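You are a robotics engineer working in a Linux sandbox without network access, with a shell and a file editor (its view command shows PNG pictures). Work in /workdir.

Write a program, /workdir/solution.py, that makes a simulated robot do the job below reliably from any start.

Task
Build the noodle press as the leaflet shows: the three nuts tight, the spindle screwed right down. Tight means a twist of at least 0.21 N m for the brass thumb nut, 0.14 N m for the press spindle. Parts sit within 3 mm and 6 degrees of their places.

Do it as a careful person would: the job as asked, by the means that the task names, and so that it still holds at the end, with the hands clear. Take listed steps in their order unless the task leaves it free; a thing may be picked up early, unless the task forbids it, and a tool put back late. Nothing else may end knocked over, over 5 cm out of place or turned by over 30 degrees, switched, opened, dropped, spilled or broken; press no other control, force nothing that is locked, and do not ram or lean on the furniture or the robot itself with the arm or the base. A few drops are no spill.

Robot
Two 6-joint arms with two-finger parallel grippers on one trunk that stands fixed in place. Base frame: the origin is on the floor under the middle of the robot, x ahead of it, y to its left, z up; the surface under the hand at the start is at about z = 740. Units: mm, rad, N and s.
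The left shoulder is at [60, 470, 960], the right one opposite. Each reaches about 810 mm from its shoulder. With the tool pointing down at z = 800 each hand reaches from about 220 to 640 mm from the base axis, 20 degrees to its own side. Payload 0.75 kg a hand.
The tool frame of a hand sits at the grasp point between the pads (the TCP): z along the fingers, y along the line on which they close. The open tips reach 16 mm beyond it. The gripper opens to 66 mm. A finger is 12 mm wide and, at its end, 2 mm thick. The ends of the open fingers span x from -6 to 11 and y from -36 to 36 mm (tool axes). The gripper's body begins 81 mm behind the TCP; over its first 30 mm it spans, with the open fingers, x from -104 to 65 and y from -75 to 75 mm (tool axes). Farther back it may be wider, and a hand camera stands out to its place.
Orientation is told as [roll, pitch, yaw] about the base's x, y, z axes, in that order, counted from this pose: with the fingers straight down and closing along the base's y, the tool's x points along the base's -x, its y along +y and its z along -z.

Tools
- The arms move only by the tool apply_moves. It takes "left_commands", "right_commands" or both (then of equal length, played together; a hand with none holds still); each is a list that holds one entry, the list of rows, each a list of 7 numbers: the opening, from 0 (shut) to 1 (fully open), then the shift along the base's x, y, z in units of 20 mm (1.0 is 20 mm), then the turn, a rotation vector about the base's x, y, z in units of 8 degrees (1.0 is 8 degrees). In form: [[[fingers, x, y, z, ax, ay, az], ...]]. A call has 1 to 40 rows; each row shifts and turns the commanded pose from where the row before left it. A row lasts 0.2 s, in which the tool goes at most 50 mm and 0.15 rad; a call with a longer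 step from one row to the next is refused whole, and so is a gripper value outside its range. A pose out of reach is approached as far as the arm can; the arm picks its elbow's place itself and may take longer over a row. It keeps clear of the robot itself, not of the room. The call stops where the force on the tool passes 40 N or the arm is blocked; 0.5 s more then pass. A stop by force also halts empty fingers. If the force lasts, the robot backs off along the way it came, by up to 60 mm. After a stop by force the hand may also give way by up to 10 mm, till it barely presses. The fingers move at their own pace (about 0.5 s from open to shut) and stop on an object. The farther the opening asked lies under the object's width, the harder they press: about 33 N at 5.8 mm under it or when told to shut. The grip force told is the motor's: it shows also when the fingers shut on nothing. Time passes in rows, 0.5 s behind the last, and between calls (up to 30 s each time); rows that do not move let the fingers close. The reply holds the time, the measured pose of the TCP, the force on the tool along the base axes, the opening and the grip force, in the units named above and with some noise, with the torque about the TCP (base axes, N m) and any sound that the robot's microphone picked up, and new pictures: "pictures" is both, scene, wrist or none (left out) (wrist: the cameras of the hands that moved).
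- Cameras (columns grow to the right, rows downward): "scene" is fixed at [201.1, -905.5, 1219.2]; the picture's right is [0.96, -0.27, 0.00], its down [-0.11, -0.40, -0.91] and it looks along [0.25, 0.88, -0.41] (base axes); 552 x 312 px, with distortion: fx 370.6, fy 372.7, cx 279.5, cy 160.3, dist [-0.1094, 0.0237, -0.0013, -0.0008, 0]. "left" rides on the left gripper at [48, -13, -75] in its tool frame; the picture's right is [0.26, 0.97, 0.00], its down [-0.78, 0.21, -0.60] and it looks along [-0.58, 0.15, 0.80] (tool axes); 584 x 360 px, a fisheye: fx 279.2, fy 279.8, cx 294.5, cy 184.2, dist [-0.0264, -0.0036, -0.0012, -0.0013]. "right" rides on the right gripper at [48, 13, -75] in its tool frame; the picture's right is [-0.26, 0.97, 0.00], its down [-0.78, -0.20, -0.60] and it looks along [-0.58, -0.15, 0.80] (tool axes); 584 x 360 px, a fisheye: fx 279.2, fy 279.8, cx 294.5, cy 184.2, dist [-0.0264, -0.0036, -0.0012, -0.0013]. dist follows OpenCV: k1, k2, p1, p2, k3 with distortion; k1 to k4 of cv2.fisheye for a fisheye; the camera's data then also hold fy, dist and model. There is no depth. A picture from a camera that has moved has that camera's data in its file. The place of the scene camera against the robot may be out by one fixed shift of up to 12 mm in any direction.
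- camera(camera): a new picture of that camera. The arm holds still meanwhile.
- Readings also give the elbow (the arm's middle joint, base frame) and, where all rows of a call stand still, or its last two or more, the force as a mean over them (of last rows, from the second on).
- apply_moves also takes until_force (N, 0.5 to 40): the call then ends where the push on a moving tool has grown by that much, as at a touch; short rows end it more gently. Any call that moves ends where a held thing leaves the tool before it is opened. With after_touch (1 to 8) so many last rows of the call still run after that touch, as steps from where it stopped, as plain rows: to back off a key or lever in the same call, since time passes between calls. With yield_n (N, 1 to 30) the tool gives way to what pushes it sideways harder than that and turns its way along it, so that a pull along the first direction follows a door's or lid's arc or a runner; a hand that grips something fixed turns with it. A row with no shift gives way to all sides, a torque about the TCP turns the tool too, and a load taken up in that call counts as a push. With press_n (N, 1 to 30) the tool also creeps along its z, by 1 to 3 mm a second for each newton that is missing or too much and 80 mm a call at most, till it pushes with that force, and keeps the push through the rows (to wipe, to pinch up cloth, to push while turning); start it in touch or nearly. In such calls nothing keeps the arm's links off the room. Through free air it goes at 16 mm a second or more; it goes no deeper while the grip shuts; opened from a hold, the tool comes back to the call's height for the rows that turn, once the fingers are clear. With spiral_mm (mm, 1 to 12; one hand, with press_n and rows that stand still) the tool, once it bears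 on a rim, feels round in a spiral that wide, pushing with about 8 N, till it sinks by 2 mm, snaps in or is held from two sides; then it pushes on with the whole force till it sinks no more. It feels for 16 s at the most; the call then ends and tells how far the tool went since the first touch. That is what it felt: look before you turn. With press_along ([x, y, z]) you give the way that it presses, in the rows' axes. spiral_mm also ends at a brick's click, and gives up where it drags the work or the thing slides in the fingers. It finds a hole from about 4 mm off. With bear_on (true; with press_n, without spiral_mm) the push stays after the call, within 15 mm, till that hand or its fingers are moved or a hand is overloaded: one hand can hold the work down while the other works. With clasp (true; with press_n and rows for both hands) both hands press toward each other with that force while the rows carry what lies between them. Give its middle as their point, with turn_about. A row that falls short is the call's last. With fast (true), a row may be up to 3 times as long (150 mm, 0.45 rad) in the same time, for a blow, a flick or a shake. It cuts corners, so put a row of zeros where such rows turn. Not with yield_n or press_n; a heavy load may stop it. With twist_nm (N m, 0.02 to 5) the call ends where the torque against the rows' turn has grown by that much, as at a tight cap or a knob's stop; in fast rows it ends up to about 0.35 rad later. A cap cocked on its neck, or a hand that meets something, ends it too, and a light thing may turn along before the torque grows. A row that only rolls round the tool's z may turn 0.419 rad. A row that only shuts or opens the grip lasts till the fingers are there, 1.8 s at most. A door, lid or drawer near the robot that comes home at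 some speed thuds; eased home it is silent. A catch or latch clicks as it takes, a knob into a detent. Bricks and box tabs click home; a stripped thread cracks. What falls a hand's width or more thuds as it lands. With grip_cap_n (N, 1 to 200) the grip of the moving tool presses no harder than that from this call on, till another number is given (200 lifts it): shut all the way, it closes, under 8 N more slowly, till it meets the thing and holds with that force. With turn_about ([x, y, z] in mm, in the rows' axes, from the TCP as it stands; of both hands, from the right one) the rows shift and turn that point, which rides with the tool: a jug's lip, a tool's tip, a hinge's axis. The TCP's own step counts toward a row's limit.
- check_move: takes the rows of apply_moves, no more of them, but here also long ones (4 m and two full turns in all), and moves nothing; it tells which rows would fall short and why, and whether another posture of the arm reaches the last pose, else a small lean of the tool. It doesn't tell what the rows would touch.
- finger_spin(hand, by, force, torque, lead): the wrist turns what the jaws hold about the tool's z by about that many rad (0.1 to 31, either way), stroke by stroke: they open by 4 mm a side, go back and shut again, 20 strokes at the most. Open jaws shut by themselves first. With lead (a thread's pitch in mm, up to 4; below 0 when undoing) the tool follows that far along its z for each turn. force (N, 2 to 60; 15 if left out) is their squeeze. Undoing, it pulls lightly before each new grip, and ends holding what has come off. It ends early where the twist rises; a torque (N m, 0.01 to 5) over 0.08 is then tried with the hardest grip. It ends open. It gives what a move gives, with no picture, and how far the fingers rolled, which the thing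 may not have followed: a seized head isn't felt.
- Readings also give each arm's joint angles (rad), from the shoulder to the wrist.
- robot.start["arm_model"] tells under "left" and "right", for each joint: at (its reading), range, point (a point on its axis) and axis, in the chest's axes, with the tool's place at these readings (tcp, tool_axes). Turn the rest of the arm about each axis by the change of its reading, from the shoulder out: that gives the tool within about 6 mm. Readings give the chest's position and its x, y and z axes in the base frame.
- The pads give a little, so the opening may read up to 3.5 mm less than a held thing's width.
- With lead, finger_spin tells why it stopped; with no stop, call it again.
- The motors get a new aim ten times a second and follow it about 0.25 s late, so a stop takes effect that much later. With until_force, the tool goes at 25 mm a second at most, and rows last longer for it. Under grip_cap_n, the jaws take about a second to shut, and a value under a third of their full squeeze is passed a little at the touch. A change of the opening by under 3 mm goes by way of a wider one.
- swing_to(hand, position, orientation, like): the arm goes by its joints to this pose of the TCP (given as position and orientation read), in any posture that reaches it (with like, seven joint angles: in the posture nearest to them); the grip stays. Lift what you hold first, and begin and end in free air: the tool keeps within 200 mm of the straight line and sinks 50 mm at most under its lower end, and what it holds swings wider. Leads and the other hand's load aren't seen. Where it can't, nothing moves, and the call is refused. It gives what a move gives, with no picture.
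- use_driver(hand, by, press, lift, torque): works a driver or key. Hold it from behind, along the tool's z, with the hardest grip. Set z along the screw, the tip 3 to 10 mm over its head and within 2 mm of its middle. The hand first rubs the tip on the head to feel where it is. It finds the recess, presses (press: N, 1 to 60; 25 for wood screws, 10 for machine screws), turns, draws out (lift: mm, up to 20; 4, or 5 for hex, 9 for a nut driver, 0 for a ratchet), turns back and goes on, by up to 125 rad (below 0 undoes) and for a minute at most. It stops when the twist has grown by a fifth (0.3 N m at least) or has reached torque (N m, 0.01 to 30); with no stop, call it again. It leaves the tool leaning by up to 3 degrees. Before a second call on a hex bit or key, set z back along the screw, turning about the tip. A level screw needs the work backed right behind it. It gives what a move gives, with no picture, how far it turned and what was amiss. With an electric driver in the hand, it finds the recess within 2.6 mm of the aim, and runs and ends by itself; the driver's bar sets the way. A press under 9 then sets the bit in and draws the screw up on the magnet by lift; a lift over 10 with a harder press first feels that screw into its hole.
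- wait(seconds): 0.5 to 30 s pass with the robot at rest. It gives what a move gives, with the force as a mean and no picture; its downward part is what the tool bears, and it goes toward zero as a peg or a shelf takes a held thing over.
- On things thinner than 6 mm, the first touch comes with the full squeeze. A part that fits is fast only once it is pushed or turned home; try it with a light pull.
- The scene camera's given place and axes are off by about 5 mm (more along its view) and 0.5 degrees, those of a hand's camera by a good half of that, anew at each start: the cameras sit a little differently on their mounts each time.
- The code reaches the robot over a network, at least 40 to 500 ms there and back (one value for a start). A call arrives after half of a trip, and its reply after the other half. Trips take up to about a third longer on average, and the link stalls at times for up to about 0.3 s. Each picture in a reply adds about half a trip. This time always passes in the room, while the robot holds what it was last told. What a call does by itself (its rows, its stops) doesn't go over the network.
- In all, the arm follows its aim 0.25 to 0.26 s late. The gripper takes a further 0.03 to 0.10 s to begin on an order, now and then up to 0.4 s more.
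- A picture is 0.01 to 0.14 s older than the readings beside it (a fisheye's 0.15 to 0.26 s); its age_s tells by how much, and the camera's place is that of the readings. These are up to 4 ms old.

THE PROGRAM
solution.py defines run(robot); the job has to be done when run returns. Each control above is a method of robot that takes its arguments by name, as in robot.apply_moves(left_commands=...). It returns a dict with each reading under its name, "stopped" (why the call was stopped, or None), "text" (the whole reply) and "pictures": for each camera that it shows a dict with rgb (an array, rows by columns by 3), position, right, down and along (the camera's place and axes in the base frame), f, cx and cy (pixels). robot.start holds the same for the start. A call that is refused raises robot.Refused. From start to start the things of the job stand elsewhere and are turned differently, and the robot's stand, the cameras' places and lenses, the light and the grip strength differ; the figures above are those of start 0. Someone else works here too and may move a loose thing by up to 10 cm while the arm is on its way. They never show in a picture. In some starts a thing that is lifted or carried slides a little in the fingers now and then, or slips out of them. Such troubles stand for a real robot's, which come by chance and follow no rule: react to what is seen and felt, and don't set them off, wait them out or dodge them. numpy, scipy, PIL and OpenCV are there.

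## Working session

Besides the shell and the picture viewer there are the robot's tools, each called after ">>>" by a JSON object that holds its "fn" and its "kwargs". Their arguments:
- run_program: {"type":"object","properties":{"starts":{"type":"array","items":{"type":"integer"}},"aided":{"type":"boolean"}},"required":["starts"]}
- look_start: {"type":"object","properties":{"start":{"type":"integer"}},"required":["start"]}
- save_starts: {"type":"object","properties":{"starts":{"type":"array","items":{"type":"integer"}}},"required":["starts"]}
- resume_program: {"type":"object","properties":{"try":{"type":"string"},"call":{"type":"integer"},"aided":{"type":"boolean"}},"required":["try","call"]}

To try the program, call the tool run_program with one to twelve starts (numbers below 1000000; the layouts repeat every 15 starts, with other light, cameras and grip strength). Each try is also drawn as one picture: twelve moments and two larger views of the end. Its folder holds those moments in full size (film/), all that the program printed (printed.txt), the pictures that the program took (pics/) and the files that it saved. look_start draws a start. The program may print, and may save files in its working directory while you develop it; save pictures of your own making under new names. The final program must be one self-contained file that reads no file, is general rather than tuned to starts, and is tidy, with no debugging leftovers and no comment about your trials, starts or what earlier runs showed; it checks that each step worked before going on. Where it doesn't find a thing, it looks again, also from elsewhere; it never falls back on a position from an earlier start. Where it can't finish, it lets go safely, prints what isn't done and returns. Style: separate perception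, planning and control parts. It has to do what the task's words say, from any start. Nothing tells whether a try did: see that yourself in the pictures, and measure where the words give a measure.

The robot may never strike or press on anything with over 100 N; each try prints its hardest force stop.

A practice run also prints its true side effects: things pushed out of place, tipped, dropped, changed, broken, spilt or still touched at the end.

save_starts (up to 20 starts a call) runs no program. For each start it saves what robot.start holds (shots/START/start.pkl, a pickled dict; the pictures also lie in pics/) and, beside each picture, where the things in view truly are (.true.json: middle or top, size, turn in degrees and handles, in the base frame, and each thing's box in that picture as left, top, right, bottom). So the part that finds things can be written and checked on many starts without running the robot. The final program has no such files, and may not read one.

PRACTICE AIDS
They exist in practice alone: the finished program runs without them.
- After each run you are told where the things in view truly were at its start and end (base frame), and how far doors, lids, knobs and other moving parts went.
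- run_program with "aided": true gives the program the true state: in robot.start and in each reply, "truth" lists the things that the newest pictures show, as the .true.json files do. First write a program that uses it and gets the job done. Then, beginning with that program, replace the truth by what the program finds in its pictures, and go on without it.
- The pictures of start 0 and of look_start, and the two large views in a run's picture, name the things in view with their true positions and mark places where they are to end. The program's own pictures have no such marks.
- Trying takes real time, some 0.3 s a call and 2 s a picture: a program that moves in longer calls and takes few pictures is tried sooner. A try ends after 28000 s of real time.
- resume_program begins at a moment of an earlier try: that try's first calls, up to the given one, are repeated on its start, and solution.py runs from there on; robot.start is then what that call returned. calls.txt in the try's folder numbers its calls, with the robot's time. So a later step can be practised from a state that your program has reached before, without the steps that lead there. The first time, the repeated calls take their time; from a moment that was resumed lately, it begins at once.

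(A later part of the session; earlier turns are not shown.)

```bash
cd /workdir; ls -la . src dev tools; wc -l src/*
```

```text
.:
total 56
drwxr-xr-x 10 agent agent  4096 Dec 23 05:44 .
drwxr-xr-x 22 root  root   4096 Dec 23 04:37 ..
drwxr-xr-x  2 agent agent  4096 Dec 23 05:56 dev
drwxr-xr-x  2 agent agent  4096 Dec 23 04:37 pics
drwxr-xr-x 46 agent agent  4096 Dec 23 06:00 runs
drwxr-xr-x 17 agent agent  4096 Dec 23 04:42 shots
-rw-r--r--  1 agent agent 14942 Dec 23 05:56 solution.py
drwxr-xr-x  2 agent agent  4096 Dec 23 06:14 src
drwxr-xr-x  3 agent agent  4096 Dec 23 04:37 start0
drwxr-xr-x  2 agent agent  4096 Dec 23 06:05 tools
drwxr-xr-x  2 agent agent  4096 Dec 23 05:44 view

dev:
total 28
drwxr-xr-x  2 agent agent 4096 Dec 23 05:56 .
drwxr-xr-x 10 agent agent 4096 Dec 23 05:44 ..
-rw-r--r--  1 agent agent 3424 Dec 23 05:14 arm0.py
-rw-r--r--  1 agent agent 5712 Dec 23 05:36 arm1.py
-rw-r--r--  1 agent agent 2091 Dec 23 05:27 cal.py
-rw-r--r--  1 agent agent  824 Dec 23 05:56 log.py

src:
total 72
drwxr-xr-x  2 agent agent  4096 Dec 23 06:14 .
drwxr-xr-x 10 agent agent  4096 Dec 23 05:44 ..
-rw-r--r--  1 agent agent   270 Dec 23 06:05 00_head.py
-rw-r--r--  1 agent agent  7441 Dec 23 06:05 10_geometry.py
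-rw-r--r--  1 agent agent 10567 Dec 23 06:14 20_models.py
-rw-r--r--  1 agent agent 11840 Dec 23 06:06 30_view.py
-rw-r--r--  1 agent agent  1084 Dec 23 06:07 31_sweep.py
-rw-r--r--  1 agent agent  7066 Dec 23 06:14 32_ground.py
-rw-r--r--  1 agent agent  4637 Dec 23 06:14 34_parts.py
-rw-r--r--  1 agent agent  6331 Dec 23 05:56 50_control.py

tools:
total 52
drwxr-xr-x  2 agent agent 4096 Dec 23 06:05 .
drwxr-xr-x 10 agent agent 4096 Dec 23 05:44 ..
-rw-r--r--  1 agent agent 3672 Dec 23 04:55 ba.py
-rw-r--r--  1 agent agent 3062 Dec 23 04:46 base.py
-rw-r--r--  1 agent agent 2790 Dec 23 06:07 dev.py
-rw-r--r--  1 agent agent 2890 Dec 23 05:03 errfit.py
-rw-r--r--  1 agent agent  653 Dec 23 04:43 lay.py
-rw-r--r--  1 agent agent  825 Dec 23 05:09 lay2.py
-rw-r--r--  1 agent agent  731 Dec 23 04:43 mont.py
-rw-r--r--  1 agent agent 7755 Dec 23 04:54 shapes.py
-rw-r--r--  1 agent agent 2207 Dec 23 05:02 truecam.py
-rw-r--r--  1 agent agent 1934 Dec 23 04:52 vis.py
   14 src/00_head.py
  211 src/10_geometry.py
  192 src/20_models.py
  226 src/30_view.py
   21 src/31_sweep.py
  131 src/32_ground.py
   95 src/34_parts.py
  144 src/50_control.py
 1034 total
```

```bash
cd /workdir; cat src/00_head.py src/10_geometry.py src/20_models.py
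```

```text
"""Builds the noodle press: perception, planning and control, then the job itself."""

import functools
import itertools
import math

import cv2
import numpy as np
from scipy.spatial import ConvexHull
from scipy.spatial.transform import Rotation

cv2.setNumThreads(1)


# ======================================================================================
# Geometry: poses are 4 x 4 matrices, twists are (rotation vector, shift); mm and rad
# ======================================================================================

X, Y, Z = np.eye(3)
TURN = 2 * np.pi


def unit(v):
    v = np.asarray(v, float)
    return v / (np.linalg.norm(v, axis=-1, keepdims=True) + 1e-12)


def length(v):
    return np.linalg.norm(v, axis=-1)


def heading(v):
    return math.atan2(v[1], v[0])


def wrapped(angle, period=TURN):
    return (angle + period / 2) % period - period / 2


def rot_x(a):
    c, s = math.cos(a), math.sin(a)
    return np.array([[1, 0, 0], [0, c, -s], [0, s, c]])


def rot_y(a):
    c, s = math.cos(a), math.sin(a)
    return np.array([[c, 0, s], [0, 1, 0], [-s, 0, c]])


def rot_z(a):
    c, s = math.cos(a), math.sin(a)
    return np.array([[c, -s, 0], [s, c, 0], [0, 0, 1]])


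def rotation(vector):
    return cv2.Rodrigues(np.array(vector, float))[0]


def rotation_vector(R):
    return Rotation.from_matrix(R).as_rotvec()


def swing(a, b):
    """The shortest rotation that takes direction a to direction b."""
    axis = np.cross(a, b)
    angle = math.atan2(length(axis), np.dot(a, b))
    return rotation(angle * unit(axis if length(axis) > 1e-9 else np.cross(a, [0.6, 0.8, 0.1])))


def pose(R=np.eye(3), p=(0, 0, 0)):
    T = np.eye(4)
    T[:3, :3], T[:3, 3] = R, p
    return T


def inverse(T):
    return pose(T[:3, :3].T, -T[:3, 3] @ T[:3, :3])


def carried(T, points):
    return points @ T[:3, :3].T + T[:3, 3]


def shifted(T, shift):
    return pose(T[:3, :3], T[:3, 3] + shift)


def nudged(T, twist):
    """T turned about its own origin and shifted, both along the outer axes."""
    return pose(rotation(twist[:3]) @ T[:3, :3], T[:3, 3] + twist[3:])


def twist_between(A, B):
    """The twist for which nudged(A, twist) is B."""
    return np.r_[rotation_vector(B[:3, :3] @ A[:3, :3].T), B[:3, 3] - A[:3, 3]]


def tilt_of(T):
    return math.acos(min(1.0, max(-1.0, T[2, 2])))


def circle(count, phase=0.5):
    a = (np.arange(count) + phase) * TURN / count
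    return np.stack([np.cos(a), np.sin(a), 0 * a], 1)


def grid(*axes):
    return np.stack(np.meshgrid(*axes, indexing="ij"), -1).reshape(-1, len(axes)).astype(float)


def span(reach, step):
    """Steps to either side of zero."""
    count = int(reach / step + 1e-6)
    return np.arange(-count, count + 1) * step


# ======================================================================================
# The robot: arm kinematics and the shape of a hand
# ======================================================================================

HANDS = ("left", "right")
SIDE = {"left": 1, "right": -1}
SHOULDER = {hand: np.array([60.0, 470.0 * SIDE[hand], 960.0]) for hand in HANDS}
UPPER_ARM, ELBOW_BEND = math.hypot(300, 60), math.atan2(60, 300)
FOREARM, HAND_LENGTH = 300.0, 199.7
JOINT_LIMITS = np.array([[-3.05, -1.81, 0.035, -3.05, -1.83, -3.05], [3.05, 1.22, 3.10, 3.05, 2.19, 3.05]])
TOOL_DOWN = np.diag([-1.0, 1.0, -1.0])
FULL_OPENING = 66.0


def forward(hand, q):
    """Elbow, wrist and tool pose at the joint angles q."""
    s = -SIDE[hand]
    waist = rot_z(s * q[0])
    elbow = SHOULDER[hand] + waist @ rot_y(q[1] + ELBOW_BEND)[:, 2] * UPPER_ARM
    fore = waist @ rot_y(q[1] + q[2])
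    wrist = elbow + fore[:, 2] * FOREARM
    R = fore @ rot_z(s * q[3]) @ rot_y(q[4]) @ rot_z(s * q[5])
    return elbow, wrist, pose(R, wrist + R[:, 2] * HAND_LENGTH)


def backward(hand, T):
    """Joint angles for a tool pose with the elbow up, or None if it lies out of reach."""
    s = -SIDE[hand]
    w = T[:3, 3] - T[:3, 2] * HAND_LENGTH - SHOULDER[hand]
    d = math.sqrt(w @ w)
    if not 50 < d < UPPER_ARM + FOREARM - 0.01:
        return None
    q0, slope = heading(w), math.atan2(math.hypot(w[0], w[1]), w[2])
    q1 = slope - math.acos((UPPER_ARM ** 2 + d * d - FOREARM ** 2) / (2 * UPPER_ARM * d)) - ELBOW_BEND
    q2 = slope + math.acos((FOREARM ** 2 + d * d - UPPER_ARM ** 2) / (2 * FOREARM * d)) - q1
    M = (rot_z(q0) @ rot_y(q1 + q2)).T @ T[:3, :3]
    return np.array([s * q0, q1, q2, s * heading(M[:, 2]), tilt_of(M), s * math.atan2(M[2, 1], -M[2, 0])])


def outward(hand, p, lean=0.0, roll=0.0):
    """Tool pose at p with the fingers leaning away from the shoulder."""
    return pose(rot_z(heading(p - SHOULDER[hand])) @ rot_y(np.pi - lean) @ rot_z(roll), p)


def pose_reading(reply, hand):
    R = Rotation.from_euler("xyz", reply[hand + "_orientation"]).as_matrix() @ TOOL_DOWN
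    return pose(R, reply[hand + "_position"])


def sharpened(hand, q, tool):
    """Coarsely read joint angles, sharpened by the finer reading of the tool's pose."""
    weight = np.repeat([1 / 0.001, 1 / 0.2], 3)
    here = forward(hand, q)[2]
    J = np.stack([twist_between(here, forward(hand, q + d)[2]) for d in np.eye(6) * 1e-4], 1) * weight[:, None] / 1e-4
    return q + np.linalg.solve(J.T @ J + np.eye(6) / 0.003 ** 2, J.T @ (twist_between(here, tool) * weight))


def joint_reading(reply, hand):
    return sharpened(hand, np.delete(np.array(reply[hand + "_joint angles"], float), 2), pose_reading(reply, hand))


def camera_pose(picture):
    u, _, vt = np.linalg.svd(np.array([picture["right"], picture["down"], picture["along"]], float).T)
    return pose(u @ vt, picture["position"])


class Calibration:
    """What lies between an arm's readings and the true places of its tool and camera.

    The values are six joint offsets, a shift of the shoulder and a twist of the camera on its mount.
    """

    def __init__(self, hand, start):
        self.hand = hand
        self.values, self.expected = np.zeros(15), np.zeros(15)
        self.spread = np.r_[np.radians([1.2, 0.4, 0.4, 3, 2.2, 3]), 7, 5, 4, np.radians([0.3] * 3), 2.5, 2.5, 2.5]
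        self.told_mount = inverse(pose_reading(start, hand)) @ camera_pose(start["pictures"][hand])

    def tool(self, q, values=None):
        values = self.values if values is None else values
        return shifted(forward(self.hand, q + values[:6])[2], values[6:9])

    def joints(self, T):
        q = backward(self.hand, shifted(T, -self.values[6:9]))
        return None if q is None else q - self.values[:6]

    def mount(self, values=None):
        return nudged(self.told_mount, (self.values if values is None else values)[9:])

    def camera_slopes(self, q):
        """How the camera's pose changes with each of the values."""
        here = self.tool(q) @ self.mount()
        moved = [self.values + step for step in np.diag(self.spread * 0.01)]
        return np.stack([twist_between(here, self.tool(q, v) @ self.mount(v)) for v in moved], 1) / (self.spread * 0.01)


FINGER_TIP = 16.0
FINGER_CORNERS = {"toe": (8.33, 0.43, 16.38), "heel": (-1.37, -0.1, 14.44), "back": (-27.66, 7.23, -58), "knee": (19.83, 27.61, -43)}
FINGER_EDGES = [("toe", "heel", 0.25, 0.75, 3), ("heel", "back", 0.04, 0.75, 24), ("toe", "knee", 0.06, 0.6, 20)]
FINGER_PIECES = [
    np.array([*FINGER_CORNERS.values(), (19.8, 5.5, -43), (-26, 30, -58), (23, 5.5, -58), (23, 30, -58)]),
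    np.array([(19 + 8.5 * c, t, -49 + 8.5 * s) for c, s, _ in circle(8) for t in (5.5, 29)]),
    grid([-30, 23], [8, 35], [-85, -58]),
]


def on_fingers(points, width):
    """Points given as (x, distance from the pad, z) on either finger, in the tool's frame."""
    return [(points + [0, width / 2, 0]) * [1, side, 1] for side in (1, -1)]


# ======================================================================================
# The things of the job: their shapes, and where they are
# ======================================================================================

TABLE_Z, BOARD_Z = 740.0, 750.0
INSET, OUTSET = 0.2, 0.05


def cone_span(start, way, radii, z, near, far):
    """The stretch of each ray, within near and far, that lies inside a cone about the z axis."""
    flare = (radii[1] - radii[0]) / (z[1] - z[0])
    radius, growth = radii[0] + flare * (start[:, 2] - z[0]), flare * way[:, 2]
    a = way[:, 0] ** 2 + way[:, 1] ** 2 - growth ** 2 + 1e-12
    b = start[:, 0] * way[:, 0] + start[:, 1] * way[:, 1] - radius * growth
    square = b * b - a * (start[:, 0] ** 2 + start[:, 1] ** 2 - radius ** 2)
    root = np.sqrt(np.maximum(square, 0))
    first, second = (-b - root) / a, (-b + root) / a
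    enter = np.where((a > 0) | (growth > 0), first, -np.inf)
    leave = np.where((a > 0) | (growth <= 0), second, np.inf)
    return np.maximum(enter, near), np.where(square < 0, -np.inf, np.minimum(leave, far))


def steps_between(a, b, spacing, least=1):
    count = max(least, int(round(float(length(np.atleast_1d(np.subtract(b, a)))) / spacing)))
    return a + np.multiply.outer((np.arange(count) + 0.5) / count, np.subtract(b, a))


def ring(radius, z, spacing):
    return circle(max(8, int(TURN * radius / spacing))) * radius + [0, 0, z]


class Tube:
    """A cylinder or cone about its own z axis, with a bore that ends at `floor`."""

    def __init__(self, radius, z, bore=0.0, floor=None, at=np.eye(4), ends=(0, 1)):
        self.radii, self.bores, self.z = np.ones(2) * radius, np.ones(2) * bore, z
        self.bore_z = (z[0] if floor is None else floor, z[1])
        self.at, self.back, self.ends = at, inverse(at), ends

    def edges(self, eye, spacing):
        eye = carried(self.back, eye)
        rims = [(r[i], z[i]) for r, z in ((self.radii, self.z), (self.bores, self.bore_z)) for i in self.ends if r[i]]
        points = [ring(r, z, spacing) for r, z in rims]
        tangents = [p[:, [1, 0, 2]] * [-1 / r, 1 / r, 0] for p, (r, _) in zip(points, rims)]
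        height = self.z[1] - self.z[0]
        cosine = (self.radii[0] + (self.radii[1] - self.radii[0]) / height * (eye[2] - self.z[0])) / (length(eye[:2]) + 1e-9)
        if abs(cosine) < 1:
            along = max(spacing, spacing * length(eye) / (length(eye[:2]) + 1e-9))
            for side in (1, -1) if height > along / 2 else ():
                angle = heading(eye) + side * math.acos(cosine)
                low, high = (np.array([r * math.cos(angle), r * math.sin(angle), z]) for r, z in zip(self.radii, self.z))
                points.append(steps_between(low, high, along))
                tangents.append(np.tile(unit(high - low), (len(points[-1]), 1)))
        return carried(self.at, np.vstack(points + [np.zeros((0, 3))])), np.vstack(tangents + [np.zeros((0, 3))]) @ self.at[:3, :3].T

    def hides(self, points, eye):
        start = carried(self.back, points)
        way = carried(self.back, eye) - start
        low, high = ((z - start[:, 2]) / (way[:, 2] + 1e-12) for z in (self.z[0] - OUTSET, self.z[1] + OUTSET))
        near, far = np.maximum(np.minimum(low, high), 0), np.minimum(np.maximum(low, high), 1)
        near, far = cone_span(start, way, self.radii - INSET, self.z, near, far)
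        if not self.bores[1]:
            return far > near
        enter, leave = cone_span(start, way, self.bores + INSET, self.bore_z, near, far)
        return (far > near) & ((enter > near) | (leave < far))

    def skin(self, spacing):
        walls = [(self.radii, self.z)] + [(self.bores, self.bore_z)] * int(self.bores[1] > 10)
        rings = [rz for r, z in walls for rz in np.linspace((r[0], z[0]), (r[1], z[1]), 2 + int((z[1] - z[0]) / spacing))]
        faces = [(self.bores[0] * (self.bore_z[0] == self.z[0]), self.radii[0], self.z[0] - 0.1), (self.bores[1], self.radii[1], self.z[1] + 0.1)]
        rings += [(r, z) for inner, outer, z in faces for r in steps_between(inner, outer, spacing)]
        return carried(self.at, np.vstack([ring(r, z, spacing) for r, z in rings]))


class Block:
    """A box; its edges count only along the given axes."""

    def __init__(self, low, high, at=np.eye(4), axes=(0,)):
        self.low, self.high = np.array(low, float), np.array(high, float)
        self.at, self.back, self.axes = at, inverse(at), axes

    def edges(self, eye, spacing):
        corners = grid(*zip(self.low, self.high))
        lines = [(c, axis) for axis in self.axes for c in corners if c[axis] == self.low[axis]]
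        points = [steps_between(c, c + np.eye(3)[axis] * (self.high - self.low), spacing) for c, axis in lines]
        tangents = [np.tile(self.at[:3, axis], (len(p), 1)) for p, (_, axis) in zip(points, lines)]
        return carried(self.at, np.vstack(points)), np.vstack(tangents)

    def hides(self, points, eye):
        start = carried(self.back, points)
        way = carried(self.back, eye) - start + 1e-12
        margin = np.array([INSET, INSET, -OUTSET])
        a, b = (self.low + margin - start) / way, (self.high - margin - start) / way
        return np.minimum(np.maximum(a, b).min(1), 1) > np.maximum(np.minimum(a, b).max(1), 0)

    def skin(self, spacing):
        low, high = self.low - 0.1 * Z, self.high + 0.1 * Z
        points = grid(*(np.linspace(a, b, 2 + int((b - a) / spacing)) for a, b in zip(low, high)))
        return carried(self.at, points[((points == low) | (points == high)).any(1)])


class Kind:
    """A sort of thing: its solids about the middle of its underside, and its symmetry.

    `spokes` tells how often it repeats about its axis (0: it is round), `either_way` that both ends are alike,
    and `rests` at which tilts (degrees) it can lie on a table.
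    """

    def __init__(self, name, solids, colour, count=1, spokes=0, either_way=False, rests=(0,), grain=3.5):
        self.name, self.solids, self.colour, self.count, self.rests = name, solids, colour, count, rests
        self.spokes, self.either_way = spokes, either_way
        skins = [solid.skin(grain) for solid in solids]
        self.skin, self.pieces = np.vstack(skins), [skin[ConvexHull(skin).vertices] for skin in skins]
        self.hull = self.skin[ConvexHull(self.skin).vertices]
        self.height, self.radius = self.skin[:, 2].max() - 0.1, length(self.skin[:, :2]).max()
        self.middle = Z * self.height / 2
        self.reach = length(self.skin - self.middle).max()

    def edges(self, eye, spacing):
        points, tangents = zip(*(solid.edges(eye, spacing) for solid in self.solids))
        return np.vstack(points), np.vstack(tangents)

    def hides(self, points, eye):
        return np.any([solid.hides(points, eye) for solid in self.solids], 0)


ROD_CIRCLE, ROD_TOP, FOOT_RADIUS, FOOT_HEIGHT = 70.5, 149.0, 95.0, 13.0
SPOKES = [pose(rot_z(a)) for a in np.radians([90, 210, 330])]
RODS = [spoke @ pose(p=X * ROD_CIRCLE) for spoke in SPOKES]

FOOT = Kind("press foot", [Tube(FOOT_RADIUS, (0, FOOT_HEIGHT)), Tube(38.2, (FOOT_HEIGHT + 0.1, 15), 35.7, ends=(1,))]
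            + [Tube(3.95, (FOOT_HEIGHT + 0.1, 143.5), at=rod) for rod in RODS]
            + [Tube(3.2, (143.6, ROD_TOP), at=rod, ends=(1,)) for rod in RODS], "dark", spokes=3, grain=5)
DISH = Kind("catch dish", [Tube((33.6, 44.7), (0, 23), (33, 42.1), floor=2)], "steel", rests=(0, 180))
LONG_SLEEVE = Kind("long steel sleeve", [Tube(9, (0, 60), 4.55)], "steel", 3, either_way=True, rests=(0, 90))
HOLDER = Kind("red cup holder", [Tube(39, (0, 8), 29.5)] + [Tube(12.8, (0, 8), 4.6, at=rod) for rod in RODS]
              + [Block((36, -8.7, 0), (63, 8.7, 8), spoke) for spoke in SPOKES], "red", spokes=3, either_way=True)
CUP = Kind("brass cup", [Tube(27.4, (0, 50), 25, floor=3), Tube(33, (28, 32), 27.3)], "brass", rests=(0, 79, 107, 180))
PISTON = Kind("piston", [Tube(24, (0, 12)), Tube(8, (12.1, 62))], "steel", rests=(0, 108))
SHORT_SLEEVE = Kind("short black sleeve", [Tube(9, (0, 45), 4.55)], "dark", 3, either_way=True, rests=(0, 90))
BRIDGE = Kind("blue bridge", [Tube(15, (0, 24), 6.3)] + [Tube(13, (0, 9), 4.4, at=rod) for rod in RODS]
              + [Block((11, -8.8, 0), (63, 8.8, 9), spoke) for spoke in SPOKES], "blue", spokes=3, rests=(0, 180))
NUT = Kind("brass thumb nut", [Tube(14.1, (0, 15), 3.7)], "brass", 3, either_way=True, rests=(0, 90))
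SPINDLE = Kind("press spindle", [Tube(4.7, (0, 15), ends=(0,)), Tube(5.8, (15, 27.3), ends=()), Tube(10.2, (27.3, 64)),
                                 Tube(6.2, (-50, 50), at=pose(rot_x(np.pi / 2), Z * 54.3))], "dark", spokes=2, rests=(0, 86))
PARTS = [DISH, LONG_SLEEVE, HOLDER, CUP, PISTON, SHORT_SLEEVE, BRIDGE, NUT, SPINDLE]

BOARD_HALF = np.array([165.0, 140.0])
BOARD = Kind("parts board", [Block((*-BOARD_HALF, 0), (*BOARD_HALF, BOARD_Z - TABLE_Z), axes=(0, 1))], "wood", spokes=2, grain=30)
PEGS = Kind("pegs", [Tube(3, (10, 22), at=pose(p=p)) for p in grid([-55, -120], [-20, 40, 100], [0])], "wood")
STAND = Kind("spindle stand", [Tube(12, (10, 32), 5.5, at=pose(p=(85, 95, 0)))], "wood")
LEAFLET = Kind("leaflet", [Block((0, -210, -1), (297, 210, 0), pose(rot_y(-1.085)), axes=(0, 1))], "steel", grain=12)
LEAFLET.pieces = [np.vstack([LEAFLET.skin[::7], grid([0, 140], np.linspace(-210, 210, 9), [0])])]

FLAT = np.array([1e-4, 1e-4, 0.05, 2.0, 2.0, 0.05])


class Thing:
    """One thing, with its pose. Riders are the parts that have been mounted on it."""

    def __init__(self, kind, T, spread=FLAT):
        self.kind, self.T, self.riders = kind, T, []
        self.expect(spread)

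    def expect(self, spread, frame=None):
        """Takes the pose as right within the spread, a twist about the frame's origin in the frame's axes."""
        frame = pose(p=self.T[:3, 3]) if frame is None else frame
        lever = np.block([[np.eye(3), np.zeros((3, 3))], [np.cross(np.eye(3), frame[:3, 3] - self.T[:3, 3]).T, np.eye(3)]])
        self.expected, self.firmness = self.T, np.kron(np.eye(2), frame[:3, :3].T) @ lever / np.array(spread)[:, None]

    def move_to(self, T):
        for rider in self.riders:
            rider.T = T @ inverse(self.T) @ rider.T
        self.T = T

    @property
    def group(self):
        return [self] + self.riders

    @property
    def middle(self):
        return carried(self.T, self.kind.middle)

    @property
    def skin(self):
        return carried(self.T, self.kind.skin)

    def hides(self, points, eye):
        back = inverse(self.T)
        return self.kind.hides(carried(back, points), carried(back, eye))
```

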